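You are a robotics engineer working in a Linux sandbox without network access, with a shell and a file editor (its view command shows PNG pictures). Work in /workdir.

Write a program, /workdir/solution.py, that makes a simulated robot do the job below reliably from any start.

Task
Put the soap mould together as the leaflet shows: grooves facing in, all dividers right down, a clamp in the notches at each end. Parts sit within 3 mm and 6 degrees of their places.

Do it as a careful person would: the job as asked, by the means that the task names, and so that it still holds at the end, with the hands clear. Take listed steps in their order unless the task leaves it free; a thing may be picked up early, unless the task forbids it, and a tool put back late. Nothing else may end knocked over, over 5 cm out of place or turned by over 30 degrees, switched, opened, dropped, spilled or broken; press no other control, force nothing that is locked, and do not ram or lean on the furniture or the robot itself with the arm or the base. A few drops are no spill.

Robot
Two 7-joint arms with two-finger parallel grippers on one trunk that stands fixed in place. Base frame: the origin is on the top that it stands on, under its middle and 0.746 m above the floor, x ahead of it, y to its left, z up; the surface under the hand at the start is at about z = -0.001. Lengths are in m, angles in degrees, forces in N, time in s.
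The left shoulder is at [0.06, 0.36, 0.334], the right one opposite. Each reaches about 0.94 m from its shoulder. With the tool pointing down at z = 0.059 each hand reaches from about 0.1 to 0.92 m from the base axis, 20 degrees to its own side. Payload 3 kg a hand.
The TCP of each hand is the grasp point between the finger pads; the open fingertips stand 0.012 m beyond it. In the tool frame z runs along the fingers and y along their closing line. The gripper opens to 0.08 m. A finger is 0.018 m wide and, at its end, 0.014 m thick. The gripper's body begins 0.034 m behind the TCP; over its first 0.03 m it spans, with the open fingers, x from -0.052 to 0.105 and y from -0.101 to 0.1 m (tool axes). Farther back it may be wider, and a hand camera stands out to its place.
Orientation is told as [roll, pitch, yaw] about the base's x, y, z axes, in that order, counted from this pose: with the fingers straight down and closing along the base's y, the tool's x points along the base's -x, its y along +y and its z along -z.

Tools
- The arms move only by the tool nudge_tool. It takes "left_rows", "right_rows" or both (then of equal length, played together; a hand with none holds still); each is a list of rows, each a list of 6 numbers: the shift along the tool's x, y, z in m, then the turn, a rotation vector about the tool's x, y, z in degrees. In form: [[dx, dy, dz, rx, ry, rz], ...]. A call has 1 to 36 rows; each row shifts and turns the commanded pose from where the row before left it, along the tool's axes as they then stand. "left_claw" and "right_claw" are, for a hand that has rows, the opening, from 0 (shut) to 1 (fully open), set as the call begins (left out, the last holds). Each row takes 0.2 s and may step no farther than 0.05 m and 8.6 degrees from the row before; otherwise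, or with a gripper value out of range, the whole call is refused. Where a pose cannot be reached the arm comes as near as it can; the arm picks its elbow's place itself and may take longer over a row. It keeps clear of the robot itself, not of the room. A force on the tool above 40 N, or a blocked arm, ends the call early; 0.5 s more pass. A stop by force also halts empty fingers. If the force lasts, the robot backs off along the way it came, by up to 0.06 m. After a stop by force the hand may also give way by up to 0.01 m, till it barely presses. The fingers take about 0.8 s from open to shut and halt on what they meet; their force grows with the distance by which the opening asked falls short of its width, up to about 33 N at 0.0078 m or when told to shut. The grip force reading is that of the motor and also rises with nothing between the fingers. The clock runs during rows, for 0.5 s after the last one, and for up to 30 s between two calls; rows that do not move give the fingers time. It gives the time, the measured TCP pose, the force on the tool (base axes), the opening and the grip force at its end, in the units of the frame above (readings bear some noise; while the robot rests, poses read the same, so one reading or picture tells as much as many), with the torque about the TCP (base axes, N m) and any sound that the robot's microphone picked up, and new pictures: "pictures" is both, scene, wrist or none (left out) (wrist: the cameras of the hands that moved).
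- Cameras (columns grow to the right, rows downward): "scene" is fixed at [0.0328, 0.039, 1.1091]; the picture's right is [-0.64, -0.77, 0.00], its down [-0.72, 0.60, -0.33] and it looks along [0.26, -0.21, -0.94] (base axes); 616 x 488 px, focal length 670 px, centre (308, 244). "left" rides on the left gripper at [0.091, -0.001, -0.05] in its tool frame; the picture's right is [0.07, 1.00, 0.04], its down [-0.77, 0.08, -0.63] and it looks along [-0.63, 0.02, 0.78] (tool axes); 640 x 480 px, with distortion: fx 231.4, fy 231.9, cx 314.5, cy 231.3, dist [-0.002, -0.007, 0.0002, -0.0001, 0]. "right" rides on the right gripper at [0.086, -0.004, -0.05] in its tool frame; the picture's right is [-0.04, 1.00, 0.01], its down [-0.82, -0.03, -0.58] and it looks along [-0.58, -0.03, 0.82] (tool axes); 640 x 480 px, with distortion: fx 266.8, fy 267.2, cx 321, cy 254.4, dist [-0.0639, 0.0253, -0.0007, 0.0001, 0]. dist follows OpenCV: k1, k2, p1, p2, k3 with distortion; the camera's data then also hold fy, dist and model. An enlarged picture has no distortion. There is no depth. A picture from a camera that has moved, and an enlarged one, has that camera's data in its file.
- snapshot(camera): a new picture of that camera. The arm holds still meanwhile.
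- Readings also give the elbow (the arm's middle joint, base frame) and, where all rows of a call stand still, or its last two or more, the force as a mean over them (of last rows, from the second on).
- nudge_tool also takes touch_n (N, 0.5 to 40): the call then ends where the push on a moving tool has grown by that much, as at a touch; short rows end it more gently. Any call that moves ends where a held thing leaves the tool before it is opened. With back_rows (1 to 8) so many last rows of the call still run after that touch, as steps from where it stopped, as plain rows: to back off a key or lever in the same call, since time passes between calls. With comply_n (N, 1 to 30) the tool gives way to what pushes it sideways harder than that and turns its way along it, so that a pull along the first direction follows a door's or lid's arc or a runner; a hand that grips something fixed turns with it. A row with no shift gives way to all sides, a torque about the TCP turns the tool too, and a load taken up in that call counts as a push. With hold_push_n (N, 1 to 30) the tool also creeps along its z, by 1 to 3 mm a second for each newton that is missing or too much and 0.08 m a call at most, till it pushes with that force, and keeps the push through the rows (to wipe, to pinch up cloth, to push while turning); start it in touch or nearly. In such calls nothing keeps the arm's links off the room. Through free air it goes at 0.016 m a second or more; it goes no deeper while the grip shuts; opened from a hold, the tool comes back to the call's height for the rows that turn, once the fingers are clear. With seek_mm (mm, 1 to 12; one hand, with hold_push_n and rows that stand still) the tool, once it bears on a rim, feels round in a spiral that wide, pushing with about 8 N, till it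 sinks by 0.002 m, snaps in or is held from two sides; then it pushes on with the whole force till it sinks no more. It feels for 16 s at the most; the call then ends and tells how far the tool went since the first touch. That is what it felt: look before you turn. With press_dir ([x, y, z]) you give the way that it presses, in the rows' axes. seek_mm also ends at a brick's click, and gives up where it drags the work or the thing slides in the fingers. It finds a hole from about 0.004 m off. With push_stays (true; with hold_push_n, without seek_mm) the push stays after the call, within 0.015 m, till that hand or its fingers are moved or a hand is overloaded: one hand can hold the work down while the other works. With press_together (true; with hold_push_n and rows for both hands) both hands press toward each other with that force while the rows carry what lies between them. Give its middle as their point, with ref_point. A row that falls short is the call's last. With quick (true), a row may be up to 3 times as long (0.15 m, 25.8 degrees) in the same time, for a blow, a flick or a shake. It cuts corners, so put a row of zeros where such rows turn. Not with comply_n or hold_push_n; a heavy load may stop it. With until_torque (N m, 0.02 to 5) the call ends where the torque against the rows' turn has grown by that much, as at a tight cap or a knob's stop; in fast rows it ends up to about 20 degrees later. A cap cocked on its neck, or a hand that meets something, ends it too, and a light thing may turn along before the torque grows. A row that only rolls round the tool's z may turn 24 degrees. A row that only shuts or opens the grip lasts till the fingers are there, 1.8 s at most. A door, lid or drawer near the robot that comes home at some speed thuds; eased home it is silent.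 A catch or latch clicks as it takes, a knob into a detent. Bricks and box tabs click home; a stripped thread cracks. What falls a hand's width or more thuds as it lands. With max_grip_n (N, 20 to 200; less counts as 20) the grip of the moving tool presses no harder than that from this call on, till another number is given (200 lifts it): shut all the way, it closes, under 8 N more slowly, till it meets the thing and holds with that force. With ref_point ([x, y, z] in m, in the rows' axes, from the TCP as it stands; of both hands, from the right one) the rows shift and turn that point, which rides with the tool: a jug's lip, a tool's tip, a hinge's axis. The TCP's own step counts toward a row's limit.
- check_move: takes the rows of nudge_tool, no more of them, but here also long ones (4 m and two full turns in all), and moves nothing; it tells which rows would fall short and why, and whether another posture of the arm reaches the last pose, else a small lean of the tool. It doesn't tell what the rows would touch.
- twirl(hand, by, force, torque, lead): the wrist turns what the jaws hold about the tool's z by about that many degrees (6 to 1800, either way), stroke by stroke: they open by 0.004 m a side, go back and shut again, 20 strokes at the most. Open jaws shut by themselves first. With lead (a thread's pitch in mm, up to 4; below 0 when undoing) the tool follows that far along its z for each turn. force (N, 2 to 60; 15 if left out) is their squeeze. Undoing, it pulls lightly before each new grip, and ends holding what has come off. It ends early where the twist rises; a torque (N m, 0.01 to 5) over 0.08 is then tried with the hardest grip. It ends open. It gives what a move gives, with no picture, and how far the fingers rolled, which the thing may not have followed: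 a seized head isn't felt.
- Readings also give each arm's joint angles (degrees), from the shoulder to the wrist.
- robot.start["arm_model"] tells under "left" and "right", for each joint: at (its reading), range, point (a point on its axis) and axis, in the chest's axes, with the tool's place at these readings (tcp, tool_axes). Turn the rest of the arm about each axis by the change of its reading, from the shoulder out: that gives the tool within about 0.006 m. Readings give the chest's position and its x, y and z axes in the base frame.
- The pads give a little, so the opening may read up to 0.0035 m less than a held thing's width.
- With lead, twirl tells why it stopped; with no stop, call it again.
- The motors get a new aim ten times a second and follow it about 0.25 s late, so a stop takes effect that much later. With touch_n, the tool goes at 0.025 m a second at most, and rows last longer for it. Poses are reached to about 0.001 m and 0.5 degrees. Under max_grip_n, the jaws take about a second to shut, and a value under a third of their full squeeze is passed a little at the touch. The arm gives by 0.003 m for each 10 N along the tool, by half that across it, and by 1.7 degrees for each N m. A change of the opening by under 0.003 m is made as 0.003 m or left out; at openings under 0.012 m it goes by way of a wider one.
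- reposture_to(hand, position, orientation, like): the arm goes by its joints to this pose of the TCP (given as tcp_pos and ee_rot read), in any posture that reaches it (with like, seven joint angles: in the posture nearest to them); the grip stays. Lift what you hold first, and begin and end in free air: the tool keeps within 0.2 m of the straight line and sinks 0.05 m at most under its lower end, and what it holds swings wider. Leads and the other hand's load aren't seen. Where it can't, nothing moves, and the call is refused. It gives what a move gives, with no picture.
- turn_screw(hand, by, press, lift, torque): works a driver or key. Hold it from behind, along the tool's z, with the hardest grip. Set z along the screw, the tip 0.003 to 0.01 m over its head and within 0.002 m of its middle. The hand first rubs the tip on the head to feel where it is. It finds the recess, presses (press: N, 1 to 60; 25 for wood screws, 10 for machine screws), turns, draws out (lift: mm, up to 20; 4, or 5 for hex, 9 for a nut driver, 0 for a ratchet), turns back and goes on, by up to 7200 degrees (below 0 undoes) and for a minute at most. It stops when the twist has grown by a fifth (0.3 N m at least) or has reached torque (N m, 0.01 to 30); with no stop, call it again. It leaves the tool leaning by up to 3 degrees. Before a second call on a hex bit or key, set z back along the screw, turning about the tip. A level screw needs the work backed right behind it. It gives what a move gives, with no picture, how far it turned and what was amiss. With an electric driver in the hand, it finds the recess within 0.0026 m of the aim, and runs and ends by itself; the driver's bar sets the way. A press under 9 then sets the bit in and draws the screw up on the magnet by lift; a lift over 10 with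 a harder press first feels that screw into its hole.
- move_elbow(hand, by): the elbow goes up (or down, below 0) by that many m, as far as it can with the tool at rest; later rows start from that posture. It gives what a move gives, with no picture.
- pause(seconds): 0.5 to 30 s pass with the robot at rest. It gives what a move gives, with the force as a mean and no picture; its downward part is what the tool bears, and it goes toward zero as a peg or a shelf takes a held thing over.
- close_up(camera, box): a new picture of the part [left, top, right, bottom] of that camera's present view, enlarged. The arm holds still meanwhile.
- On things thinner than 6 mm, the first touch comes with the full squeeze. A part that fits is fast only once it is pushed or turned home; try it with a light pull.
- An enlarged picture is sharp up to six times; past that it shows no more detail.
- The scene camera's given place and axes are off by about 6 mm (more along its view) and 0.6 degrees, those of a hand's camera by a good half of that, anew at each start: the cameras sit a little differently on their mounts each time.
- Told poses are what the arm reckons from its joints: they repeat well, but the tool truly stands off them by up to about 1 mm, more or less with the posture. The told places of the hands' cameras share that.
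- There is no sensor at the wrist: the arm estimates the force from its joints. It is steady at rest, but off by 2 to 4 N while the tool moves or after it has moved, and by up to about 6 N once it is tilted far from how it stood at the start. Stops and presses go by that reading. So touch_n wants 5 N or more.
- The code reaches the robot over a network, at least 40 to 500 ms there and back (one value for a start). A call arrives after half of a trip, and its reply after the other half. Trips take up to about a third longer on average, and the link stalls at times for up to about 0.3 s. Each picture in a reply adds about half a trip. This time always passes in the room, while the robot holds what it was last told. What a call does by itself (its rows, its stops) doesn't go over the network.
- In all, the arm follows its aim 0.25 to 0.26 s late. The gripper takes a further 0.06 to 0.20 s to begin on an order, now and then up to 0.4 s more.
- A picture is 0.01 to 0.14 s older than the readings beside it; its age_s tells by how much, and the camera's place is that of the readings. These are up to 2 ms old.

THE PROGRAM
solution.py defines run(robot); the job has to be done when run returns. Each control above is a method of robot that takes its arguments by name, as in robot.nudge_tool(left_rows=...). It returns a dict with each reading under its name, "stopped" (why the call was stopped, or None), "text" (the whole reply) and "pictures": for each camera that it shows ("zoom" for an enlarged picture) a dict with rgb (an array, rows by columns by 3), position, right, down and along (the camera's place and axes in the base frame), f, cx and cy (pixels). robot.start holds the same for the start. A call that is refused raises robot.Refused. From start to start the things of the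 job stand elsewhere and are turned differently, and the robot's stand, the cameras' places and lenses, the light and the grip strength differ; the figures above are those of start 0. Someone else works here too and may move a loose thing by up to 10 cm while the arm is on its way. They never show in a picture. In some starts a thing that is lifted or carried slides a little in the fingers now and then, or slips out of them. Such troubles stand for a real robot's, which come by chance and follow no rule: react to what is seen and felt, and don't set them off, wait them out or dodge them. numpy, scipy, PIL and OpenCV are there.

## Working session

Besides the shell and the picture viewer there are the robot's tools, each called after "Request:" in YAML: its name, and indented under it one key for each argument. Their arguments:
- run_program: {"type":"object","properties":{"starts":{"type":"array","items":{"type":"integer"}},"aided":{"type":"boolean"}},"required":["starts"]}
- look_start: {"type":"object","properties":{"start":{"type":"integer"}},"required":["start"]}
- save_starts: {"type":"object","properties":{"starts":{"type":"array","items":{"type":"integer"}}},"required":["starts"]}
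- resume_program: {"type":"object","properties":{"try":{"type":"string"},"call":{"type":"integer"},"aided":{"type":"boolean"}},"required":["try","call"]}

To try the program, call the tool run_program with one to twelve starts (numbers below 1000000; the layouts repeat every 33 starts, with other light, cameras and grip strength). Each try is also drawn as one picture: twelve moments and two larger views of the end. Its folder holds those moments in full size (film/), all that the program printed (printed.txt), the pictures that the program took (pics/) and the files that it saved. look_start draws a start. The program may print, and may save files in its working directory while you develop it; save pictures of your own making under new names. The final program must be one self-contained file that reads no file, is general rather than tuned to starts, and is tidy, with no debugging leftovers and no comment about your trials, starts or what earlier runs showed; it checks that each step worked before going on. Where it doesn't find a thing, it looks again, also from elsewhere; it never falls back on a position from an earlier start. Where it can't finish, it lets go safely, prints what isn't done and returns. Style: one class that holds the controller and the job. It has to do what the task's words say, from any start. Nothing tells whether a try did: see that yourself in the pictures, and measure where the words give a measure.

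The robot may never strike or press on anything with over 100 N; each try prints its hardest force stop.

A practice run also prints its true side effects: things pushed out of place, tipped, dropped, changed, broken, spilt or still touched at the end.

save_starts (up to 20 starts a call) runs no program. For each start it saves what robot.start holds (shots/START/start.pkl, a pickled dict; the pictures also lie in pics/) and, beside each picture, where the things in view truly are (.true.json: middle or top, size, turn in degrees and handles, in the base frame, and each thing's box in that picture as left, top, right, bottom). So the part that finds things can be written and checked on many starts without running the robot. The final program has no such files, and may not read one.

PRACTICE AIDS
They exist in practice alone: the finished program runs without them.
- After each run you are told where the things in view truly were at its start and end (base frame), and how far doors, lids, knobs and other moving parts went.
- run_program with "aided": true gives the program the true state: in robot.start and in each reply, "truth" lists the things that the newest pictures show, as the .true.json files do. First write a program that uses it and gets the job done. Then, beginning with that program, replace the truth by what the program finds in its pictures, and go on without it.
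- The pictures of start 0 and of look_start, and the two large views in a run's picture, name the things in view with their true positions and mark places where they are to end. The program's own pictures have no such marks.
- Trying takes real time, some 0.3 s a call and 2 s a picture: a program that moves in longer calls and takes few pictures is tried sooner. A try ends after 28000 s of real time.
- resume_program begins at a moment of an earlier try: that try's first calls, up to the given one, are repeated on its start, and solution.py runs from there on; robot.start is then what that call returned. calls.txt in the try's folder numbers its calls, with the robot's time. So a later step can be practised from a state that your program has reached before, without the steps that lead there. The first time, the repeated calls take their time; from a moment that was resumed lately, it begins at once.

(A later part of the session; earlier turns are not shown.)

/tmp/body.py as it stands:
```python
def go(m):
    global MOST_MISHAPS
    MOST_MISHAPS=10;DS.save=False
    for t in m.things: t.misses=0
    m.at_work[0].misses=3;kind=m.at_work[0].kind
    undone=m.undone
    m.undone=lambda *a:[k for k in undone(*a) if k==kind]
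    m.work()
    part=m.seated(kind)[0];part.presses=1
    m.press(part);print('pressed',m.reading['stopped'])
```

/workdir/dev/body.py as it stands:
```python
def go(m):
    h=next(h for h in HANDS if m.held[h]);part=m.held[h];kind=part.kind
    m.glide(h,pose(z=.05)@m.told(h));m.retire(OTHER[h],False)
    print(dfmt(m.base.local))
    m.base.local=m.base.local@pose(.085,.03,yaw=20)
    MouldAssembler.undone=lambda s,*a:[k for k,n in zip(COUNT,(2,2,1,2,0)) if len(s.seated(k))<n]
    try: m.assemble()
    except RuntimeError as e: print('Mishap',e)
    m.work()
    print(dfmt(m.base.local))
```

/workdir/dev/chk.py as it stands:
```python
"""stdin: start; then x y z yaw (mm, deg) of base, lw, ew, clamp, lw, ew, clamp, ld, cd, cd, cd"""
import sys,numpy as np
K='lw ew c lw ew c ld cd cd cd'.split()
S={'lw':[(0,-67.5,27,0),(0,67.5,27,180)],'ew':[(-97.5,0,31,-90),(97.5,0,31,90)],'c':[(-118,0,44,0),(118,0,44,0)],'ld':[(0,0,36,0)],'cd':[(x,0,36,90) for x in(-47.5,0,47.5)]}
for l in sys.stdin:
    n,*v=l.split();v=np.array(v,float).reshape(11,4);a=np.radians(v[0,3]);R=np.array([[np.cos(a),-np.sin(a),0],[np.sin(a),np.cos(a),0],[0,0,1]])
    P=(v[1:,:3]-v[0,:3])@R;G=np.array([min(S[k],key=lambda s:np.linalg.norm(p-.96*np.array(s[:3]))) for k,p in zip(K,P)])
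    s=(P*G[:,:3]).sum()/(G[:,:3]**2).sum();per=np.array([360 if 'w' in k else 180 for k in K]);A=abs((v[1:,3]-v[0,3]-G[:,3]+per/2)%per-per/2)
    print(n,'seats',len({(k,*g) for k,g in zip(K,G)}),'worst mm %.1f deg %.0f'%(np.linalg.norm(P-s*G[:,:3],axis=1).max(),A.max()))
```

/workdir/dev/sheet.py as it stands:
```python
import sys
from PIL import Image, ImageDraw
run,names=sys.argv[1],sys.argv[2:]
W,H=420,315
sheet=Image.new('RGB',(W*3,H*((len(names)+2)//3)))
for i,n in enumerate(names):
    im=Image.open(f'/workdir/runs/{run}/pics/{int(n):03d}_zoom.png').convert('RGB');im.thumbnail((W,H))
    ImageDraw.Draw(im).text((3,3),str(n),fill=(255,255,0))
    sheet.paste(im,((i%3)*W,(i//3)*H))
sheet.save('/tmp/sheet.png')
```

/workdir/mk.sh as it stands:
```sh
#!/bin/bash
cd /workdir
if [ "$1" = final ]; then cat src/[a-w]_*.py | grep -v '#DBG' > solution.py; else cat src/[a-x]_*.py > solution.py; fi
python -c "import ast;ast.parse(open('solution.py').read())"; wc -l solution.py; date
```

```bash
cd /workdir && grep -vE "^   m |^over|^IN|^DOWN|choose|update" runs/054_start206/dbg.txt | tail -28 | cut -c1-250
```

```text
grasp 57 right clamp 0.94 36.0 [-0.3 0.3 0.0 | -0.1 -0.2 -0.0]
  grip [41.5 0.0 19.9 | 0.0 32.0 0.0] 0 short [0.4 -0.2 -0.3 | -0.3 -0.1 -0.2]
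  width 0.0151 0.0158 40.9 [1.4, 0.4, 0.2]
  pull 0.2 [ 0.8  0.9 -2.2]
SEAT True [[-0.2, 0.2, -0.0], [-0.2, 0.8, 0.3]]
FETCH clamp right 15.5 clock 656.6 real 1067 cpu 74 call 487
grasp 64 right clamp 0.84 28.0 [-0.4 0.2 -0.2 | -0.0 -0.3 0.1]
!! 494 nudge_tool stopped in row 2 (right hand): the arm was blocked (arm near the robot's body); the commanded pose is now the measured one | []
!! 495 nudge_tool None | ["right hand out of reach, approached as far as the arm can: row 1 (row 1: the arm would meet the robot's body; short by 0.011 m and 0.0 degrees)"]
Mishap: the right hand doesn't get to the clamp
    real 1078 cpu 74 call 495
FETCH clamp right 18.7 clock 736.5 real 1129 cpu 80 call 526
grasp 67 right clamp 0.83 28.0 [0.4 0.2 -0.3 | -0.0 -0.1 0.1]
!! 530 nudge_tool None | ["right hand out of reach, approached as far as the arm can: row 3 (row 3: the arm would meet the robot's body; short by 0.023 m and 0.0 degrees)"]
!! 531 nudge_tool None | ["right hand out of reach, approached as far as the arm can: row 1 (row 1: the arm would meet the robot's body; short by 0.023 m and 0.0 degrees)"]
Mishap: the right hand doesn't get to the clamp
    real 1137 cpu 80 call 531
FETCH clamp right 20.3 clock 825.9 real 1190 cpu 86 call 569
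grasp 70 right clamp 0.82 30.0 [-0.5 0.5 -0.1 | -0.2 -0.3 -0.1]
  grip [41.5 0.0 18.0 | 0.0 0.0 0.0] 0 short [-0.3 0.0 0.3 | 0.2 0.3 0.1]
  width 0.0153 0.0158 41.0 [-0.3, -0.4, -0.4]
  pull -0.4 [ 0.3  0.3 -2.3]
!! 577 nudge_tool None | ['right hand out of reach, approached as far as the arm can: row 4 (row 4: joint 5, 7 at its end (1 is at the shoulder); short by 0.02 m and 0.0 degrees)']
!! REFUSED reposture_to it found no way there; nothing moved
    right [-6.0, 1.0, -31.0, 165.0, -163.0, -12.0, 120.0] -> [36.0, -13.0, -9.0, 159.0, -52.0, 22.0, 67.0] other [-1.0, -36.0, -34.0, 146.0, -21.0, 66.0, -21.0] [ 0.431 -0.16   0.204] [23. 55. 68. 67. 67. 72. 82. 96.]
SEAT True [[-0.0, 1.4, 0.4], [-0.0, 1.0, -0.3]]
base None; leaflet None; end wall [-0.8 -0.1 -0.1 | -0.8 -0.1 -0.1]; long wall [-0.6 -0.3 -0.4 | 0.3 0.1 0.0]; end wall [1.1 -0.2 -0.0 | 0.4 0.2 0.0]; long wall [0.6 0.2 0.0 | -0.2 -0.0 0.1]; long divider [0.4 0.5 0.1 | -0.4 -0.1 -0.1]; cross divider
END real 1284 cpu 89 call 633 OK [1.6 0.3]
```

Request:
run_program:
  starts: [1980,1981,1982,1983,1984,1985]

```text
start 1980: the program ran to its end; ended at 689 s after 559 calls; force stops 0; side effects: none; picture: runs/055_start1980/film.png
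truly, at the start (base frame, m): soap mould base middle [0.3, -0.083, 0.019], turned 0.0 degrees; long wall middle [0.347, 0.216, 0.035], turned 87.0 degrees; end wall middle [0.29, -0.265, 0.031], turned -3.0 degrees; mould clamp middle [0.264, -0.463, 0.024], turned 103.0 degrees; long wall middle [0.299, 0.219, 0.035], turned -93.0 degrees; end wall middle [0.287, -0.304, 0.031], turned 177.0 degrees; mould clamp middle [0.232, -0.551, 0.018], turned -64.0 degrees; long divider middle [0.402, 0.203, 0.036], turned -93.0 degrees; cross divider middle [0.285, -0.34, 0.036], turned -3.0 degrees; cross divider middle [0.283, -0.375, 0.036], turned -3.0 degrees; cross divider middle [0.281, -0.41, 0.036], turned -3.0 degrees; mould leaflet middle [0.561, -0.1, 0.132], turned -93.0 degrees; mould parts board middle [0.33, -0.086, 0.011], turned -93.0 degrees; carboy pump middle [0.936, -0.172, 0.261], slid to -0.0 (shut 0.0, open 0.03)
truly, at the end (base frame, m): soap mould base middle [0.3, -0.083, 0.019], turned 0.0 degrees; long wall middle [0.3, -0.017, 0.045], turned 180.0 degrees; end wall middle [0.205, -0.082, 0.048], turned -90.0 degrees; mould clamp middle [0.184, -0.082, 0.061], turned 179.0 degrees; long wall middle [0.299, -0.148, 0.045], turned 0.0 degrees; end wall middle [0.395, -0.083, 0.05], turned 90.0 degrees; mould clamp middle [0.415, -0.083, 0.063], turned 180.0 degrees; long divider middle [0.3, -0.082, 0.054], turned 0.0 degrees; cross divider middle [0.254, -0.082, 0.054], turned -90.0 degrees; cross divider middle [0.346, -0.083, 0.054], turned 89.0 degrees; cross divider middle [0.299, -0.083, 0.054], turned 89.0 degrees
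truly, parts that move: carboy pump slides from 0 (shut) to 30 (open) mm: -0 at the start, -0 to -0 on the way, -0 at the end
The mould is put together.

start 1981: the program ran to its end; ended at 832 s after 534 calls; force stops 0; side effects: none; picture: runs/055_start1981/film.png
truly, at the start (base frame, m): soap mould base middle [0.315, 0.138, 0.019], turned -99.0 degrees; long wall middle [0.369, 0.411, 0.033], turned -99.0 degrees; end wall middle [0.274, -0.04, 0.029], turned -8.0 degrees; mould clamp middle [0.251, -0.234, 0.022], turned -106.0 degrees; long wall middle [0.323, 0.417, 0.033], turned -98.0 degrees; end wall middle [0.268, -0.077, 0.029], turned 172.0 degrees; mould clamp middle [0.25, -0.343, 0.017], turned 160.0 degrees; long divider middle [0.416, 0.394, 0.033], turned -98.0 degrees; cross divider middle [0.263, -0.114, 0.033], turned -8.0 degrees; cross divider middle [0.258, -0.147, 0.033], turned -8.0 degrees; cross divider middle [0.253, -0.18, 0.033], turned -8.0 degrees; mould leaflet middle [0.556, 0.092, 0.132], turned -98.0 degrees; mould parts board middle [0.327, 0.126, 0.01], turned -98.0 degrees
truly, at the end (base frame, m): soap mould base middle [0.315, 0.138, 0.019], turned -99.0 degrees; long wall middle [0.377, 0.129, 0.044], turned 81.0 degrees; end wall middle [0.302, 0.049, 0.047], turned -9.0 degrees; mould clamp middle [0.331, 0.247, 0.059], turned -98.0 degrees; long wall middle [0.253, 0.148, 0.044], turned -99.0 degrees; end wall middle [0.328, 0.228, 0.047], turned 171.0 degrees; mould clamp middle [0.298, 0.031, 0.059], turned 81.0 degrees; long divider middle [0.315, 0.138, 0.052], turned -98.0 degrees; cross divider middle [0.315, 0.138, 0.052], turned -9.0 degrees; cross divider middle [0.308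, 0.095, 0.052], turned 171.0 degrees; cross divider middle [0.322, 0.182, 0.052], turned -9.0 degrees; emergency lamp crank middle [0.737, -0.703, 0.186], turned to 0.0 degrees (shut 0.0, open 360.0)
truly, parts that move: emergency lamp crank turns from 0 (shut) to 360 (open) degrees: 0 at the start, 0 to 0 on the way, 0 at the end; carboy pump slides from 0 (shut) to 30 (open) mm: -0 at the start, -0 to -0 on the way, -0 at the end; lantern button slides from 0 (shut) to 5 (open) mm: -0 at the start, -0 to -0 on the way, -0 at the end
The mould is put together.

start 1982: the program ran to its end; ended at 726 s after 557 calls; force stops 0; side effects: none; picture: runs/055_start1982/film.png
truly, at the start (base frame, m): soap mould base middle [0.329, -0.147, 0.017], turned -75.0 degrees; long wall middle [0.276, 0.145, 0.032], turned 103.0 degrees; end wall middle [0.358, -0.329, 0.028], turned 13.0 degrees; mould clamp middle [0.428, -0.508, 0.021], turned 98.0 degrees; long wall middle [0.228, 0.134, 0.032], turned -77.0 degrees; end wall middle [0.367, -0.366, 0.028], turned -167.0 degrees; mould clamp middle [0.375, -0.602, 0.01], turned 66.0 degrees; long divider middle [0.331, 0.148, 0.032], turned -77.0 degrees; cross divider middle [0.375, -0.401, 0.032], turned 13.0 degrees; cross divider middle [0.383, -0.435, 0.032], turned 13.0 degrees; cross divider middle [0.391, -0.469, 0.032], turned 13.0 degrees; mould leaflet middle [0.572, -0.094, 0.129], turned -77.0 degrees; mould parts board middle [0.345, -0.147, 0.008], turned -77.0 degrees
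truly, at the end (base frame, m): soap mould base middle [0.329, -0.147, 0.017], turned -75.0 degrees; long wall middle [0.392, -0.129, 0.043], turned 105.0 degrees; end wall middle [0.354, -0.238, 0.047], turned 15.0 degrees; mould clamp middle [0.358, -0.256, 0.06], turned 105.0 degrees; long wall middle [0.266, -0.163, 0.043], turned -75.0 degrees; end wall middle [0.306, -0.055, 0.047], turned -165.0 degrees; mould clamp middle [0.3, -0.036, 0.06], turned 105.0 degrees; long divider middle [0.329, -0.146, 0.052], turned 105.0 degrees; cross divider middle [0.318, -0.102, 0.052], turned 15.0 degrees; cross divider middle [0.341, -0.191, 0.052], turned 15.0 degrees; cross divider middle [0.33, -0.146, 0.052], turned 15.0 degrees
truly, parts that move: carboy pump slides from 0 (shut) to 30 (open) mm: -0 at the start, -0 to -0 on the way, -0 at the end
The mould is put together.

start 1983: the program ran to its end; ended at 870 s after 592 calls; force stops 0; side effects: none; picture: runs/055_start1983/film.png
truly, at the start (base frame, m): soap mould base middle [0.34, 0.16, 0.014], turned -98.0 degrees; long wall middle [0.413, 0.44, 0.028], turned 79.0 degrees; end wall middle [0.29, -0.025, 0.024], turned -11.0 degrees; mould clamp middle [0.271, -0.215, 0.017], turned 74.0 degrees; long wall middle [0.365, 0.449, 0.028], turned -101.0 degrees; end wall middle [0.282, -0.063, 0.024], turned 169.0 degrees; mould clamp middle [0.21, -0.242, 0.012], turned -116.0 degrees; long divider middle [0.465, 0.42, 0.029], turned -101.0 degrees; cross divider middle [0.275, -0.099, 0.029], turned -11.0 degrees; cross divider middle [0.268, -0.133, 0.029], turned -11.0 degrees; cross divider middle [0.261, -0.167, 0.029], turned -11.0 degrees; mould leaflet middle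 [0.581, 0.1, 0.126], turned -101.0 degrees; mould parts board middle [0.354, 0.145, 0.004], turned -101.0 degrees; lantern button middle [0.743, -0.445, 0.159], slid to -0.0 (shut 0.0, open 0.005); rechargeable lantern middle [0.785, -0.483, 0.229], turned -133.0 degrees
truly, at the end (base frame, m): soap mould base middle [0.34, 0.16, 0.014], turned -98.0 degrees; long wall middle [0.405, 0.15, 0.04], turned 82.0 degrees; end wall middle [0.355, 0.254, 0.044], turned 171.0 degrees; mould clamp middle [0.357, 0.274, 0.056], turned -99.0 degrees; long wall middle [0.276, 0.17, 0.04], turned -98.0 degrees; end wall middle [0.327, 0.067, 0.044], turned -9.0 degrees; mould clamp middle [0.324, 0.047, 0.056], turned -99.0 degrees; long divider middle [0.341, 0.16, 0.049], turned -98.0 degrees; cross divider middle [0.347, 0.205, 0.049], turned 171.0 degrees; cross divider middle [0.341, 0.16, 0.049], turned 171.0 degrees; cross divider middle [0.334, 0.115, 0.049], turned 171.0 degrees; emergency lamp crank middle [0.722, -0.704, 0.181], turned to 0.0 degrees (shut 0.0, open 360.0)
truly, parts that move: lantern button slides from 0 (shut) to 5 (open) mm: -0 at the start, -0 to -0 on the way, -0 at the end; emergency lamp crank turns from 0 (shut) to 360 (open) degrees: 0 at the start, 0 to 0 on the way, 0 at the end; carboy pump slides from 0 (shut) to 30 (open) mm: -0 at the start, -0 to -0 on the way, -0 at the end
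Mishap: the fingers missed the clamp
The mould is put together.

start 1984: the program ran to its end; ended at 1082 s after 805 calls; force stops 0; side effects: none; picture: runs/055_start1984/film.png
truly, at the start (base frame, m): soap mould base middle [0.283, -0.06, 0.011], turned -176.0 degrees; long wall middle [0.328, 0.264, 0.027], turned 89.0 degrees; end wall middle [0.286, -0.226, 0.023], turned -1.0 degrees; mould clamp middle [0.263, -0.423, 0.016], turned 71.0 degrees; long wall middle [0.278, 0.265, 0.027], turned -91.0 degrees; end wall middle [0.285, -0.266, 0.023], turned 179.0 degrees; mould clamp middle [0.269, -0.484, 0.016], turned -91.0 degrees; long divider middle [0.384, 0.253, 0.028], turned -91.0 degrees; cross divider middle [0.284, -0.303, 0.028], turned -1.0 degrees; cross divider middle [0.283, -0.339, 0.028], turned -1.0 degrees; cross divider middle [0.282, -0.374, 0.028], turned -1.0 degrees; mould leaflet middle [0.552, -0.049, 0.124], turned -91.0 degrees; mould parts board middle [0.32, -0.043, 0.002], turned -91.0 degrees; carboy pump middle [0.938, -0.108, 0.253], slid to -0.0 (shut 0.0, open 0.03)
truly, at the end (base frame, m): soap mould base middle [0.283, -0.06, 0.011], turned -176.0 degrees; long wall middle [0.278, 0.007, 0.037], turned -176.0 degrees; end wall middle [0.38, -0.054, 0.042], turned 94.0 degrees; mould clamp middle [0.166, -0.067, 0.053], turned -176.0 degrees; long wall middle [0.287, -0.127, 0.038], turned 3.0 degrees; end wall middle [0.187, -0.066, 0.041], turned -86.0 degrees; mould clamp middle [0.4, -0.053, 0.056], turned 4.0 degrees; long divider middle [0.283, -0.06, 0.046], turned 3.0 degrees; cross divider middle [0.236, -0.063, 0.046], turned 94.0 degrees; cross divider middle [0.283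, -0.06, 0.046], turned -86.0 degrees; cross divider middle [0.33, -0.057, 0.047], turned -86.0 degrees
truly, parts that move: carboy pump slides from 0 (shut) to 30 (open) mm: -0 at the start, -0 to -0 on the way, -0 at the end
The mould is put together.

start 1985: the program ran to its end; ended at 835 s after 632 calls; force stops 0; side effects: none; picture: runs/055_start1985/film.png
truly, at the start (base frame, m): soap mould base middle [0.305, -0.091, 0.013], turned -6.0 degrees; long wall middle [0.284, 0.179, 0.029], turned 103.0 degrees; end wall middle [0.36, -0.292, 0.025], turned 13.0 degrees; mould clamp middle [0.346, -0.505, 0.013], turned 97.0 degrees; long wall middle [0.237, 0.168, 0.029], turned -77.0 degrees; end wall middle [0.368, -0.33, 0.025], turned -167.0 degrees; mould clamp middle [0.406, -0.609, 0.007], turned -102.0 degrees; long divider middle [0.339, 0.182, 0.03], turned -77.0 degrees; cross divider middle [0.376, -0.365, 0.03], turned 13.0 degrees; cross divider middle [0.384, -0.399, 0.03], turned 13.0 degrees; cross divider middle [0.391, -0.432, 0.03], turned 13.0 degrees; mould leaflet middle [0.575, -0.061, 0.127], turned -77.0 degrees; mould parts board middle [0.349, -0.112, 0.005], turned -77.0 degrees; carboy pump middle [0.957, -0.01, 0.256], slid to -0.0 (shut 0.0, open 0.03)
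truly, at the end (base frame, m): soap mould base middle [0.305, -0.091, 0.013], turned -6.0 degrees; long wall middle [0.312, -0.026, 0.039], turned 174.0 degrees; end wall middle [0.398, -0.1, 0.044], turned 84.0 degrees; mould clamp middle [0.191, -0.079, 0.054], turned 174.0 degrees; long wall middle [0.298, -0.155, 0.039], turned -6.0 degrees; end wall middle [0.211, -0.081, 0.042], turned -96.0 degrees; mould clamp middle [0.418, -0.102, 0.057], turned -6.0 degrees; long divider middle [0.305, -0.091, 0.048], turned -6.0 degrees; cross divider middle [0.305, -0.09, 0.048], turned 84.0 degrees; cross divider middle [0.26, -0.086, 0.047], turned 84.0 degrees; cross divider middle [0.35, -0.095, 0.048], turned -96.0 degrees
truly, parts that move: carboy pump slides from 0 (shut) to 30 (open) mm: -0 at the start, -0 to -0 on the way, -0 at the end
Mishap: the long divider has slipped out of the fingers
The mould is put together.
```

```bash
cd /workdir && cat > dev/v6_ends.txt <<'E'
1980 300 -83 19 0 300 -17 45 180 205 -82 48 -90 184 -82 61 179 299 -148 45 0 395 -83 50 90 415 -83 63 180 300 -82 54 0 254 -82 54 -90 346 -83 54 89 299 -83 54 89
1981 315 138 19 -99 377 129 44 81 302 49 47 -9 331 247 59 -98 253 148 44 -99 328 228 47 171 298 31 59 81 315 138 52 -98 315 138 52 -9 308 95 52 171 322 182 52 -9
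1982 329 -147 17 -75 392 -129 43 105 354 -238 47 15 358 -256 60 105 266 -163 43 -75 306 -55 47 -165 300 -36 60 105 329 -146 52 105 318 -102 52 15 341 -191 52 15 330 -146 52 15
1983 340 160 14 -98 405 150 40 82 355 254 44 171 357 274 56 -99 276 170 40 -98 327 67 44 -9 324 47 56 -99 341 160 49 -98 347 205 49 171 341 160 49 171 334 115 49 171
1984 283 -60 11 -176 278 7 37 -176 380 -54 42 94 166 -67 53 -176 287 -127 38 3 187 -66 41 -86 400 -53 56 4 283 -60 46 3 236 -63 46 94 283 -60 46 -86 330 -57 47 -86
1985 305 -91 13 -6 312 -26 39 174 398 -100 44 84 191 -79 54 174 298 -155 39 -6 211 -81 42 -96 418 -102 57 -6 305 -91 48 -6 305 -90 48 84 260 -86 47 84 350 -95 48 -96
E
python dev/chk.py < dev/v6_ends.txt
```

```text
1980 seats 10 worst mm 1.7 deg 1
1981 seats 10 worst mm 1.8 deg 1
1982 seats 10 worst mm 1.7 deg 0
1983 seats 10 worst mm 1.9 deg 1
1984 seats 10 worst mm 2.0 deg 1
1985 seats 10 worst mm 1.8 deg 0
```

View /workdir/runs/055_start1984/film.png

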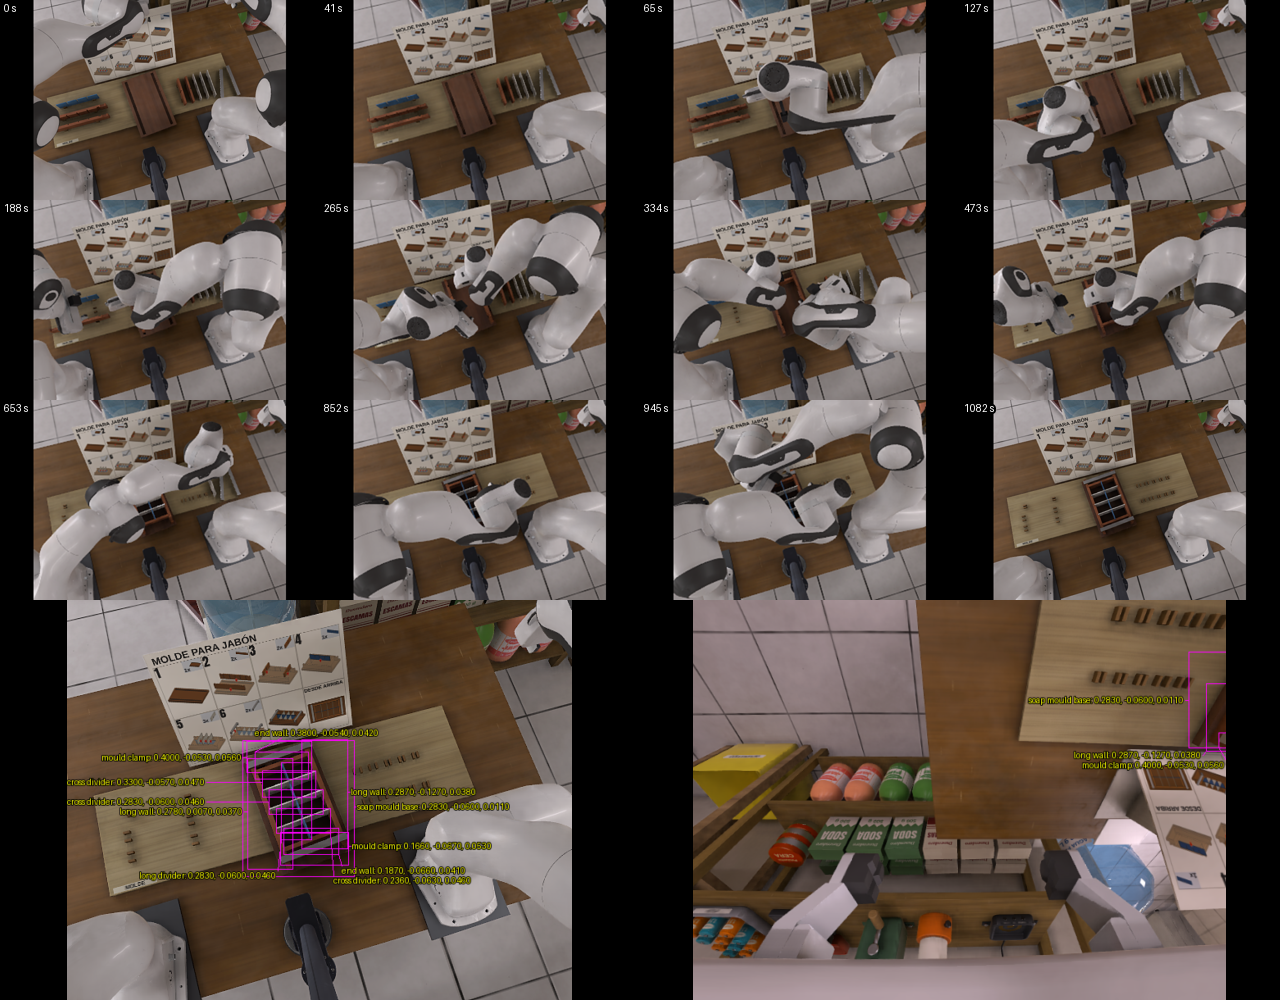

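Request:
run_program:
  starts: [1986,1987,1988,1989,1990,1991]

```text
start 1986: the program ran to its end; ended at 3551 s after 1922 calls; force stops 1, the hardest at 47 N; side effects: none; picture: runs/056_start1986/film.png
truly, at the start (base frame, m): soap mould base middle [0.263, 0.112, 0.017], turned 171.0 degrees; long wall middle [0.279, 0.384, 0.033], turned 93.0 degrees; end wall middle [0.273, -0.106, 0.029], turned 3.0 degrees; mould clamp middle [0.273, -0.294, 0.022], turned -76.0 degrees; long wall middle [0.23, 0.382, 0.033], turned -87.0 degrees; end wall middle [0.275, -0.146, 0.029], turned -177.0 degrees; mould clamp middle [0.246, -0.368, 0.016], turned 138.0 degrees; long divider middle [0.336, 0.377, 0.034], turned -87.0 degrees; cross divider middle [0.277, -0.183, 0.034], turned 3.0 degrees; cross divider middle [0.279, -0.218, 0.034], turned 3.0 degrees; cross divider middle [0.301, -0.247, 0.033], turned 1.0 degrees; mould leaflet middle [0.526, 0.089, 0.13], turned -87.0 degrees; carboy pump middle [0.921, 0.074, 0.259], slid to -0.0 (shut 0.0, open 0.03); mould parts board middle [0.294, 0.078, 0.008], turned -87.0 degrees; lantern button middle [0.842, -0.47, 0.161], slid to -0.0 (shut 0.0, open 0.005)
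truly, at the end (base frame, m): soap mould base middle [0.267, 0.112, 0.017], turned 171.0 degrees; long wall middle [0.257, 0.046, 0.043], turned -9.0 degrees; end wall middle [0.367, 0.096, 0.048], turned 77.0 degrees; mould clamp middle [0.273, -0.294, 0.022], turned -76.0 degrees; long wall middle [0.297, 0.183, 0.052], turned 170.0 degrees; end wall middle [0.175, 0.131, 0.047], turned -102.0 degrees; mould clamp middle [0.245, -0.368, 0.016], turned 138.0 degrees; long divider middle [0.271, 0.114, 0.052], turned -10.0 degrees; cross divider middle [0.308, 0.095, 0.079], turned 67.0 degrees; cross divider middle [0.271, 0.114, 0.052], turned -103.0 degrees; cross divider middle [0.301, -0.249, 0.023], turned 3.0 degrees
truly, parts that move: carboy pump slides from 0 (shut) to 30 (open) mm: -0 at the start, -0 to -0 on the way, -0 at the end; lantern button slides from 0 (shut) to 5 (open) mm: -0 at the start, -0 to -0 on the way, -0 at the end
Mishap: the end wall has shifted in the fingers
Mishap: the end wall can't be brought to its place as it was held
Mishap: the cross divider is not where it was
Mishap: the cross divider doesn't go in
Mishap: the long wall can't be brought to its place as it was held
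Mishap: the long wall can't be brought to its place as it was held
Mishap: the long wall can't be brought to its place as it was held
Mishap: the long wall can't be brought to its place as it was held
Mishap: the long wall can't be brought to its place as it was held
Mishap: the long wall can't be brought to its place as it was held
Mishap: the long wall can't be brought to its place as it was held
Mishap: the long wall can't be brought to its place as it was held
Mishap: the long wall can't be brought to its place as it was held
Mishap: the long wall can't be brought to its place as it was held
Mishap: the long wall can't be brought to its place as it was held
Mishap: the long wall can't be brought to its place as it was held
Mishap: the long wall can't be brought to its place as it was held
Mishap: the long wall can't be brought to its place as it was held
Mishap: the long wall can't be brought to its place as it was held
Mishap: the long wall can't be brought to its place as it was held
Mishap: the long wall can't be brought to its place as it was held
Mishap: the long wall can't be brought to its place as it was held
Mishap: the long wall can't be brought to its place as it was held
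Mishap: the long wall can't be brought to its place as it was held
Mishap: the long wall can't be brought to its place as it was held
Mishap: the long wall can't be brought to its place as it was held
Mishap: the long wall can't be brought to its place as it was held
Mishap: the long wall can't be brought to its place as it was held
Mishap: the long wall can't be brought to its place as it was held
Mishap: the long wall can't be brought to its place as it was held
Not done: long wall, end wall, long divider, cross divider, clamp

start 1987: the program ran to its end; ended at 946 s after 715 calls; force stops 0; side effects: none; picture: runs/056_start1987/film.png
truly, at the start (base frame, m): soap mould base middle [0.321, -0.023, 0.011], turned -84.0 degrees; long wall middle [0.27, 0.272, 0.025], turned 101.0 degrees; end wall middle [0.328, -0.193, 0.021], turned -170.0 degrees; mould clamp middle [0.367, -0.376, 0.014], turned 93.0 degrees; end wall middle [0.335, -0.23, 0.021], turned -169.0 degrees; mould clamp middle [0.41, -0.516, 0.004], turned 142.0 degrees; long divider middle [0.324, 0.272, 0.026], turned -79.0 degrees; cross divider middle [0.348, -0.256, 0.026], turned 8.0 degrees; cross divider middle [0.348, -0.298, 0.026], turned 11.0 degrees; cross divider middle [0.354, -0.331, 0.026], turned 11.0 degrees; mould leaflet middle [0.563, -0.011, 0.123], turned -78.0 degrees; mould parts board middle [0.324, -0.016, 0.002], turned -79.0 degrees
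truly, at the end (base frame, m): soap mould base middle [0.321, -0.023, 0.011], turned -84.0 degrees; long wall middle [0.258, -0.029, 0.036], turned -84.0 degrees; end wall middle [0.311, 0.069, 0.04], turned -174.0 degrees; mould clamp middle [0.332, -0.134, 0.052], turned 96.0 degrees; long wall middle [0.384, -0.016, 0.036], turned 96.0 degrees; end wall middle [0.33, -0.114, 0.04], turned 6.0 degrees; mould clamp middle [0.309, 0.088, 0.052], turned 96.0 degrees; long divider middle [0.321, -0.023, 0.045], turned 96.0 degrees; cross divider middle [0.325, -0.067, 0.045], turned -174.0 degrees; cross divider middle [0.316, 0.021, 0.045], turned 6.0 degrees; cross divider middle [0.321, -0.023, 0.045], turned 6.0 degrees
truly, parts that move: carboy pump slides from 0 (shut) to 30 (open) mm: -0 at the start, -0 to -0 on the way, -0 at the end
Mishap: the cross divider is not where it was
Mishap: the clamp has slipped out of the fingers
Mishap: no hand could take the clamp as it lay
Mishap: no hand could take the clamp as it lay
The mould is put together.

start 1988: the program ran to its end; ended at 839 s after 623 calls; force stops 0; side effects: none; picture: runs/056_start1988/film.png
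truly, at the start (base frame, m): soap mould base middle [0.292, -0.068, 0.013], turned -93.0 degrees; long wall middle [0.327, 0.238, 0.027], turned 87.0 degrees; end wall middle [0.274, -0.25, 0.024], turned -3.0 degrees; mould clamp middle [0.194, -0.453, 0.011], turned -83.0 degrees; long wall middle [0.277, 0.24, 0.027], turned -93.0 degrees; end wall middle [0.272, -0.29, 0.024], turned 177.0 degrees; mould clamp middle [0.235, -0.536, 0.006], turned -82.0 degrees; long divider middle [0.382, 0.225, 0.028], turned -93.0 degrees; cross divider middle [0.27, -0.327, 0.028], turned -3.0 degrees; cross divider middle [0.269, -0.362, 0.028], turned -3.0 degrees; cross divider middle [0.267, -0.398, 0.028], turned -3.0 degrees; mould leaflet middle [0.544, -0.08, 0.124], turned -93.0 degrees; mould parts board middle [0.312, -0.069, 0.003], turned -93.0 degrees
truly, at the end (base frame, m): soap mould base middle [0.292, -0.068, 0.013], turned -93.0 degrees; long wall middle [0.359, -0.071, 0.039], turned 87.0 degrees; end wall middle [0.287, -0.164, 0.043], turned -3.0 degrees; mould clamp middle [0.287, -0.184, 0.056], turned -93.0 degrees; long wall middle [0.226, -0.064, 0.039], turned -93.0 degrees; end wall middle [0.296, 0.029, 0.043], turned 177.0 degrees; mould clamp middle [0.298, 0.049, 0.056], turned 87.0 degrees; long divider middle [0.292, -0.067, 0.048], turned -93.0 degrees; cross divider middle [0.292, -0.067, 0.048], turned -3.0 degrees; cross divider middle [0.294, -0.021, 0.048], turned -3.0 degrees; cross divider middle [0.29, -0.114, 0.048], turned -3.0 degrees
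Mishap: the right hand doesn't get to the clamp
The mould is put together.

start 1989: the program ran to its end; ended at 865 s after 584 calls; force stops 0; side effects: none; picture: runs/056_start1989/film.png
truly, at the start (base frame, m): soap mould base middle [0.278, -0.093, 0.013], turned -37.0 degrees; long wall middle [0.361, 0.189, 0.028], turned 80.0 degrees; end wall middle [0.251, -0.29, 0.024], turned -10.0 degrees; mould clamp middle [0.231, -0.481, 0.017], turned -109.0 degrees; long wall middle [0.313, 0.197, 0.028], turned -100.0 degrees; end wall middle [0.244, -0.329, 0.024], turned 170.0 degrees; mould clamp middle [0.164, -0.554, 0.012], turned -35.0 degrees; long divider middle [0.415, 0.17, 0.029], turned -100.0 degrees; cross divider middle [0.238, -0.365, 0.029], turned -10.0 degrees; cross divider middle [0.232, -0.4, 0.029], turned -10.0 degrees; cross divider middle [0.226, -0.436, 0.029], turned -10.0 degrees; mould leaflet middle [0.539, -0.152, 0.125], turned -100.0 degrees; carboy pump middle [0.906, -0.264, 0.254], slid to -0.0 (shut 0.0, open 0.03)
truly, at the end (base frame, m): soap mould base middle [0.278, -0.093, 0.013], turned -37.0 degrees; long wall middle [0.238, -0.147, 0.04], turned -37.0 degrees; end wall middle [0.355, -0.151, 0.044], turned 53.0 degrees; mould clamp middle [0.185, -0.023, 0.057], turned -37.0 degrees; long wall middle [0.318, -0.04, 0.04], turned 143.0 degrees; end wall middle [0.201, -0.035, 0.044], turned -127.0 degrees; mould clamp middle [0.371, -0.164, 0.057], turned 143.0 degrees; long divider middle [0.278, -0.093, 0.049], turned 143.0 degrees; cross divider middle [0.278, -0.093, 0.049], turned 53.0 degrees; cross divider middle [0.241, -0.065, 0.049], turned 53.0 degrees; cross divider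 middle [0.316, -0.121, 0.049], turned 53.0 degrees; lantern button middle [0.71, -0.722, 0.156], slid to -0.0 (shut 0.0, open 0.005); rechargeable lantern middle [0.763, -0.733, 0.222], turned -102.0 degrees
truly, parts that move: carboy pump slides from 0 (shut) to 30 (open) mm: -0 at the start, -0 to -0 on the way, -0 at the end; lantern button slides from 0 (shut) to 5 (open) mm: -0 at the start, -0 to -0 on the way, -0 at the end
The mould is put together.

start 1990: the program ran to its end; ended at 792 s after 553 calls; force stops 0; side effects: none; picture: runs/056_start1990/film.png
truly, at the start (base frame, m): soap mould base middle [0.313, 0.119, 0.01], turned -90.0 degrees; long wall middle [0.333, 0.409, 0.024], turned 90.0 degrees; end wall middle [0.303, -0.054, 0.021], turned 0.0 degrees; mould clamp middle [0.317, -0.239, 0.014], turned 81.0 degrees; long wall middle [0.286, 0.409, 0.024], turned -90.0 degrees; end wall middle [0.303, -0.091, 0.021], turned 180.0 degrees; mould clamp middle [0.232, -0.326, 0.004], turned -143.0 degrees; long divider middle [0.386, 0.4, 0.025], turned -90.0 degrees; cross divider middle [0.303, -0.126, 0.025], turned 0.0 degrees; cross divider middle [0.303, -0.16, 0.025], turned 0.0 degrees; cross divider middle [0.303, -0.193, 0.025], turned 0.0 degrees; mould leaflet middle [0.57, 0.106, 0.123], turned -90.0 degrees; carboy pump middle [0.957, 0.041, 0.253], slid to -0.0 (shut 0.0, open 0.03); lantern button middle [0.901, -0.497, 0.152], slid to -0.0 (shut 0.0, open 0.005); rechargeable lantern middle [0.95, -0.492, 0.213], turned -84.0 degrees
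truly, at the end (base frame, m): soap mould base middle [0.313, 0.119, 0.01], turned -90.0 degrees; long wall middle [0.376, 0.119, 0.036], turned 90.0 degrees; end wall middle [0.312, 0.028, 0.039], turned 0.0 degrees; mould clamp middle [0.312, 0.009, 0.051], turned -90.0 degrees; long wall middle [0.25, 0.12, 0.036], turned -90.0 degrees; end wall middle [0.313, 0.21, 0.039], turned 180.0 degrees; mould clamp middle [0.314, 0.23, 0.051], turned -90.0 degrees; long divider middle [0.313, 0.12, 0.044], turned -90.0 degrees; cross divider middle [0.313, 0.163, 0.044], turned 180.0 degrees; cross divider middle [0.312, 0.119, 0.044], turned 180.0 degrees; cross divider middle [0.312, 0.075, 0.044], turned 0.0 degrees
truly, parts that move: carboy pump slides from 0 (shut) to 30 (open) mm: -0 at the start, -0 to -0 on the way, -0 at the end; lantern button slides from 0 (shut) to 5 (open) mm: -0 at the start, -0 to -0 on the way, -0 at the end
The mould is put together.

start 1991: the program ran to its end; ended at 653 s after 569 calls; force stops 0; side effects: none; picture: runs/056_start1991/film.png
truly, at the start (base frame, m): soap mould base middle [0.3, 0.127, 0.017], turned -97.0 degrees; long wall middle [0.353, 0.44, 0.032], turned 83.0 degrees; end wall middle [0.262, -0.04, 0.028], turned -7.0 degrees; mould clamp middle [0.223, -0.228, 0.021], turned 93.0 degrees; long wall middle [0.304, 0.446, 0.032], turned -97.0 degrees; end wall middle [0.258, -0.079, 0.028], turned 173.0 degrees; mould clamp middle [0.235, -0.283, 0.021], turned 81.0 degrees; long divider middle [0.407, 0.423, 0.032], turned -97.0 degrees; cross divider middle [0.253, -0.116, 0.032], turned -7.0 degrees; cross divider middle [0.249, -0.151, 0.032], turned -7.0 degrees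; cross divider middle [0.244, -0.186, 0.032], turned -7.0 degrees; lantern button middle [0.767, -0.424, 0.159], slid to -0.0 (shut 0.0, open 0.005); mould leaflet middle [0.544, 0.108, 0.129], turned -97.0 degrees; rechargeable lantern middle [0.813, -0.448, 0.223], turned -117.0 degrees; carboy pump middle [0.922, -0.007, 0.258], slid to -0.0 (shut 0.0, open 0.03); mould parts board middle [0.315, 0.137, 0.007], turned -97.0 degrees
truly, at the end (base frame, m): soap mould base middle [0.3, 0.127, 0.017], turned -97.0 degrees; long wall middle [0.366, 0.119, 0.043], turned 83.0 degrees; end wall middle [0.287, 0.032, 0.047], turned -7.0 degrees; mould clamp middle [0.315, 0.243, 0.06], turned 83.0 degrees; long wall middle [0.234, 0.136, 0.043], turned -97.0 degrees; end wall middle [0.312, 0.223, 0.047], turned 173.0 degrees; mould clamp middle [0.285, 0.012, 0.06], turned 83.0 degrees; long divider middle [0.3, 0.127, 0.052], turned -97.0 degrees; cross divider middle [0.305, 0.174, 0.052], turned -7.0 degrees; cross divider middle [0.293, 0.081, 0.052], turned 173.0 degrees; cross divider middle [0.299, 0.127, 0.052], turned -7.0 degrees; emergency lamp crank middle [0.743, -0.683, 0.183], turned to 0.0 degrees (shut 0.0, open 360.0)
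truly, parts that move: lantern button slides from 0 (shut) to 5 (open) mm: -0 at the start, -0 to -0 on the way, -0 at the end; carboy pump slides from 0 (shut) to 30 (open) mm: -0 at the start, -0 to -0 on the way, -0 at the end; emergency lamp crank turns from 0 (shut) to 360 (open) degrees: 0 at the start, 0 to 0 on the way, 0 at the end
The mould is put together.
```

View /workdir/runs/056_start1986/film.png

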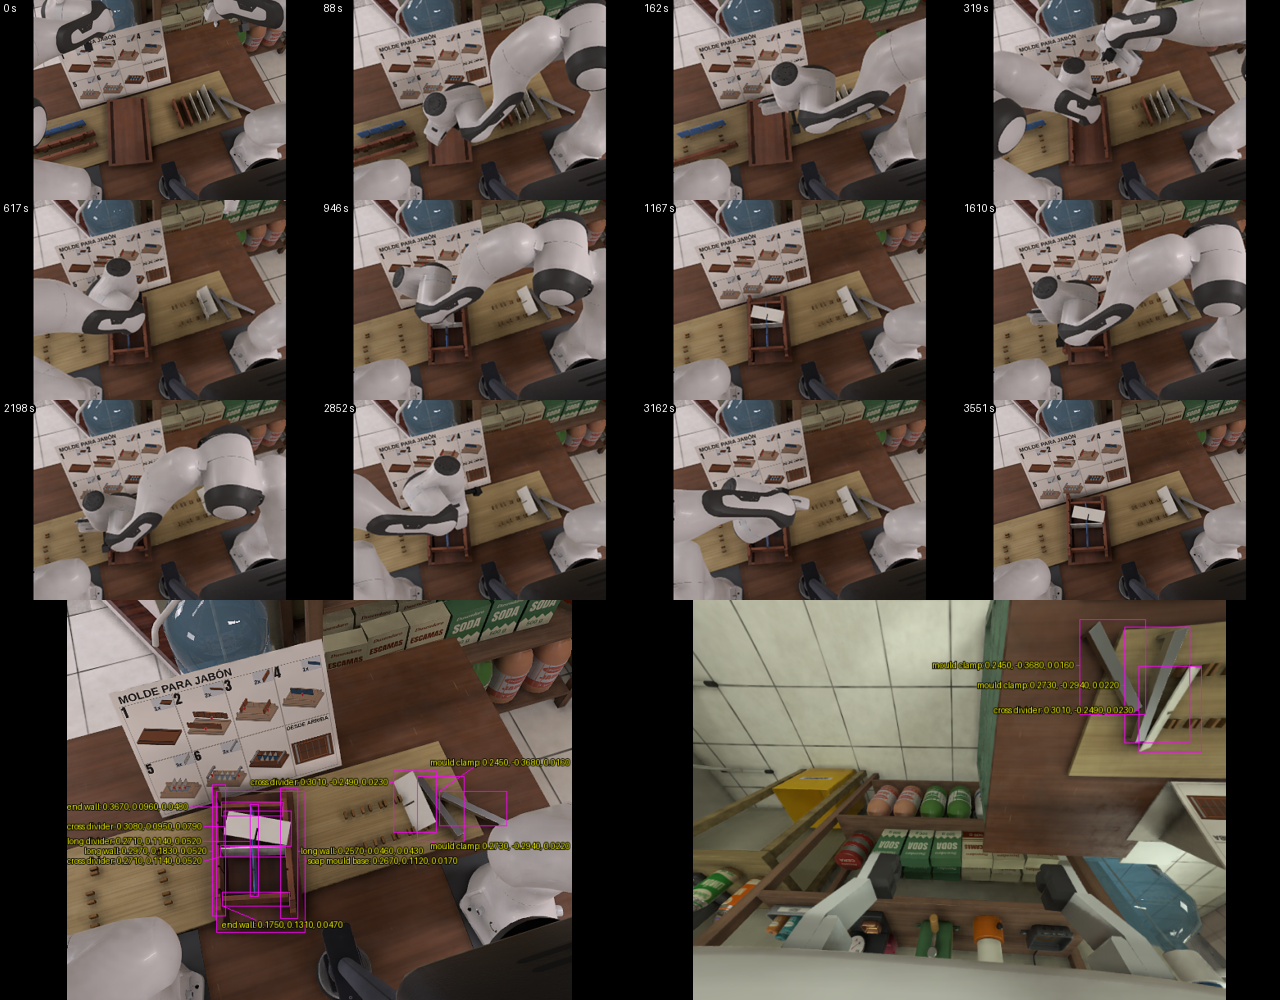

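```bash
cd /workdir && cat >> dev/v6_ends.txt <<'E'
1987 321 -23 11 -84 258 -29 36 -84 311 69 40 -174 332 -134 52 96 384 -16 36 96 330 -114 40 6 309 88 52 96 321 -23 45 96 325 -67 45 -174 316 21 45 6 321 -23 45 6
1988 292 -68 13 -93 359 -71 39 87 287 -164 43 -3 287 -184 56 -93 226 -64 39 -93 296 29 43 177 298 49 56 87 292 -67 48 -93 292 -67 48 -3 294 -21 48 -3 290 -114 48 -3
1989 278 -93 13 -37 238 -147 40 -37 355 -151 44 53 185 -23 57 -37 318 -40 40 143 201 -35 44 -127 371 -164 57 143 278 -93 49 143 278 -93 49 53 241 -65 49 53 316 -121 49 53
1990 313 119 10 -90 376 119 36 90 312 28 39 0 312 9 51 -90 250 120 36 -90 313 210 39 180 314 230 51 -90 313 120 44 -90 313 163 44 180 312 119 44 180 312 75 44 0
1991 300 127 17 -97 366 119 43 83 287 32 47 -7 315 243 60 83 234 136 43 -97 312 223 47 173 285 12 60 83 300 127 52 -97 305 174 52 -7 293 81 52 173 299 127 52 -7
E
python dev/chk.py < dev/v6_ends.txt | tail -5; awk '{c=substr($4,1,1); s=s c; if (NR%100==0){print NR-99, $2, s; s=""}}' runs/056_start1986/calls.txt | head -10; ls runs/056_start1986/pics | grep png | wc -l; ls runs/056_start1986/pics | grep png | tail -3; cat dev/fresh.py
```

```text
1987 seats 10 worst mm 0.9 deg 0
1988 seats 10 worst mm 1.6 deg 0
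1989 seats 10 worst mm 0.8 deg 0
1990 seats 10 worst mm 1.3 deg 0
1991 seats 10 worst mm 1.4 deg 0
1 175.1 nnrrccrccrccrccrccrccrccrccrrrccrccrccrccrccrccrccrccrcrrcrcrrcrrrrrrcrrcrrcrcrrrrrrcnnnnnrrrrrrrncc
101 314.5 ccnccccnccccnccccnnnnccccrrrrrrrrrrrcnnnnnrrrrrrrnccccnccccnccccnccccnnnnccccrrrrrcnnnnnrrnccccncccc
201 491.1 nccccnccccnnnnccccrrrcnnnnnrrrrnccccnnrrrrcrrcrrcrcrcrrcrnnnnnnnnrrrrcrcrcrcrcrrcrrrrcrrcrcrcrcrrcrc
301 629.3 nnnnnrrrrnccccnccccnccccnccccnnnnccccrrrcnnnnnrrnccccnccccnccccnccccnnnnccccrrrrcnnnnnrrrnccccnccccn
401 744.9 ccccnccccnccccnccccnnnnccccrrcnnnnnrrrrrnccccnccccnccccnccccnccccnccccnnnnccccrrrrcnnnrrrrrcrcrcrcrc
501 873.3 rcrrcrrrrcrcrcrcrcrcnnnnnnrrrrrccnnnnnnnrrrrrrrrrnccccnccccnccccccccccnccccnccccccccccnccccccccncccc
601 992.6 nccccnccccnccccnccccnccccnccccnccccnccccnccccnccccnnrrrrrrrrcrrcrcrcrcrcrrrnnnnnrcnnnnnnnnnnnnnrrrcr
701 1209.7 crcrcrcrcrrcrrcrcrcrcrrcrrrrcnnnnnrnnnnnnnnrrrcrcrrcrcrcrrcrrcrrcrrcrcrcrrcrrrrcnnnnnnnnnnnnnrrrcrcr
801 1439.0 rrcrcrcrrcrrcrrcrcrcrcrrcrrrrcnnnnnnnnnnnnnrrrcrcrrcrcrcrrcrrcrrcrcrcrcrrcrrrrcnnnnnnnnnnnnnrrrcrcrr
901 1643.6 crcrcrcrrrcrrcrcrcrcrrcrrrrcnnnnnnnnnnnnnrrrcrcrrrcrcrcrrcrrcrrcrcrcrcrcrrrrcnnnnnnnnnnnnnrrrrcrrcrr
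661
983_zoom.png
986_zoom.png
991_zoom.png
"""python dev/fresh.py body.py : debug build that surveys anew on a resumed try, then go(m)"""
import sys,subprocess
subprocess.run(['./mk.sh'])
open('solution.py','a').write('''
def truth_of(m,names,h='right'):
    return [(np.round(np.array(x['centre'])*1e3).tolist(),x['yaw'],x['tilt']) for x in m.robot.snapshot(camera=h)['truth'] if x['name'] in names]
def run(robot):
    DS.file=open('dbg.txt','w')
    r=Spy(robot);r.start=dict(robot.start,pictures={h:r.snapshot(camera=h)['pictures'][h] for h in HANDS})
    m=DS.m=MouldAssembler(r)
    try:
        m.survey();m.lay_out_seats();go(m)
    except Exception: print(traceback.format_exc()[-1500:])
    print('END',dtime())
'''+open(sys.argv[1]).read())
```

```bash
cd /workdir && ls runs/056_start1986/pics | grep png | sed 's/_zoom.png//' | sort -n | awk '$1>515 && $1<660' | tr '\n' ' '; sed -n 540,600p runs/056_start1986/calls.txt | grep -v close_up | tr '\n' ';'
```

```text
516 517 522 523 524 525 530 540 542 544 546 548 550 553 559 561 563 565 567 569 584 585 603 604 605 606 608 609 610 611 614 615 616 617 618 619 620 621 622 623 625 626 627 628 630 631 632 633 634 635 636 637 638 639 641 642 643 644 645 646 647 648 650 651 652 653 655 656 657 658 540 820.9 s nudge_tool;541 824.7 s reposture_to;542 826.9 s reposture_to;543 829.0 s reposture_to;544 830.3 s reposture_to;545 834.1 s reposture_to;546 835.8 s reposture_to;547 837.5 s reposture_to;548 839.5 s reposture_to;549 840.6 s reposture_to;550 842.3 s nudge_tool;555 845.6 s nudge_tool;560 850.8 s nudge_tool;571 856.5 s nudge_tool;576 861.5 s nudge_tool;587 867.4 s nudge_tool;596 872.4 s nudge_tool;
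```

```bash
cd /workdir && python dev/sheet.py 056_start1986 584 585 603 608 609 610 614 615 616 617 618 619
```

```text
(no output)
```

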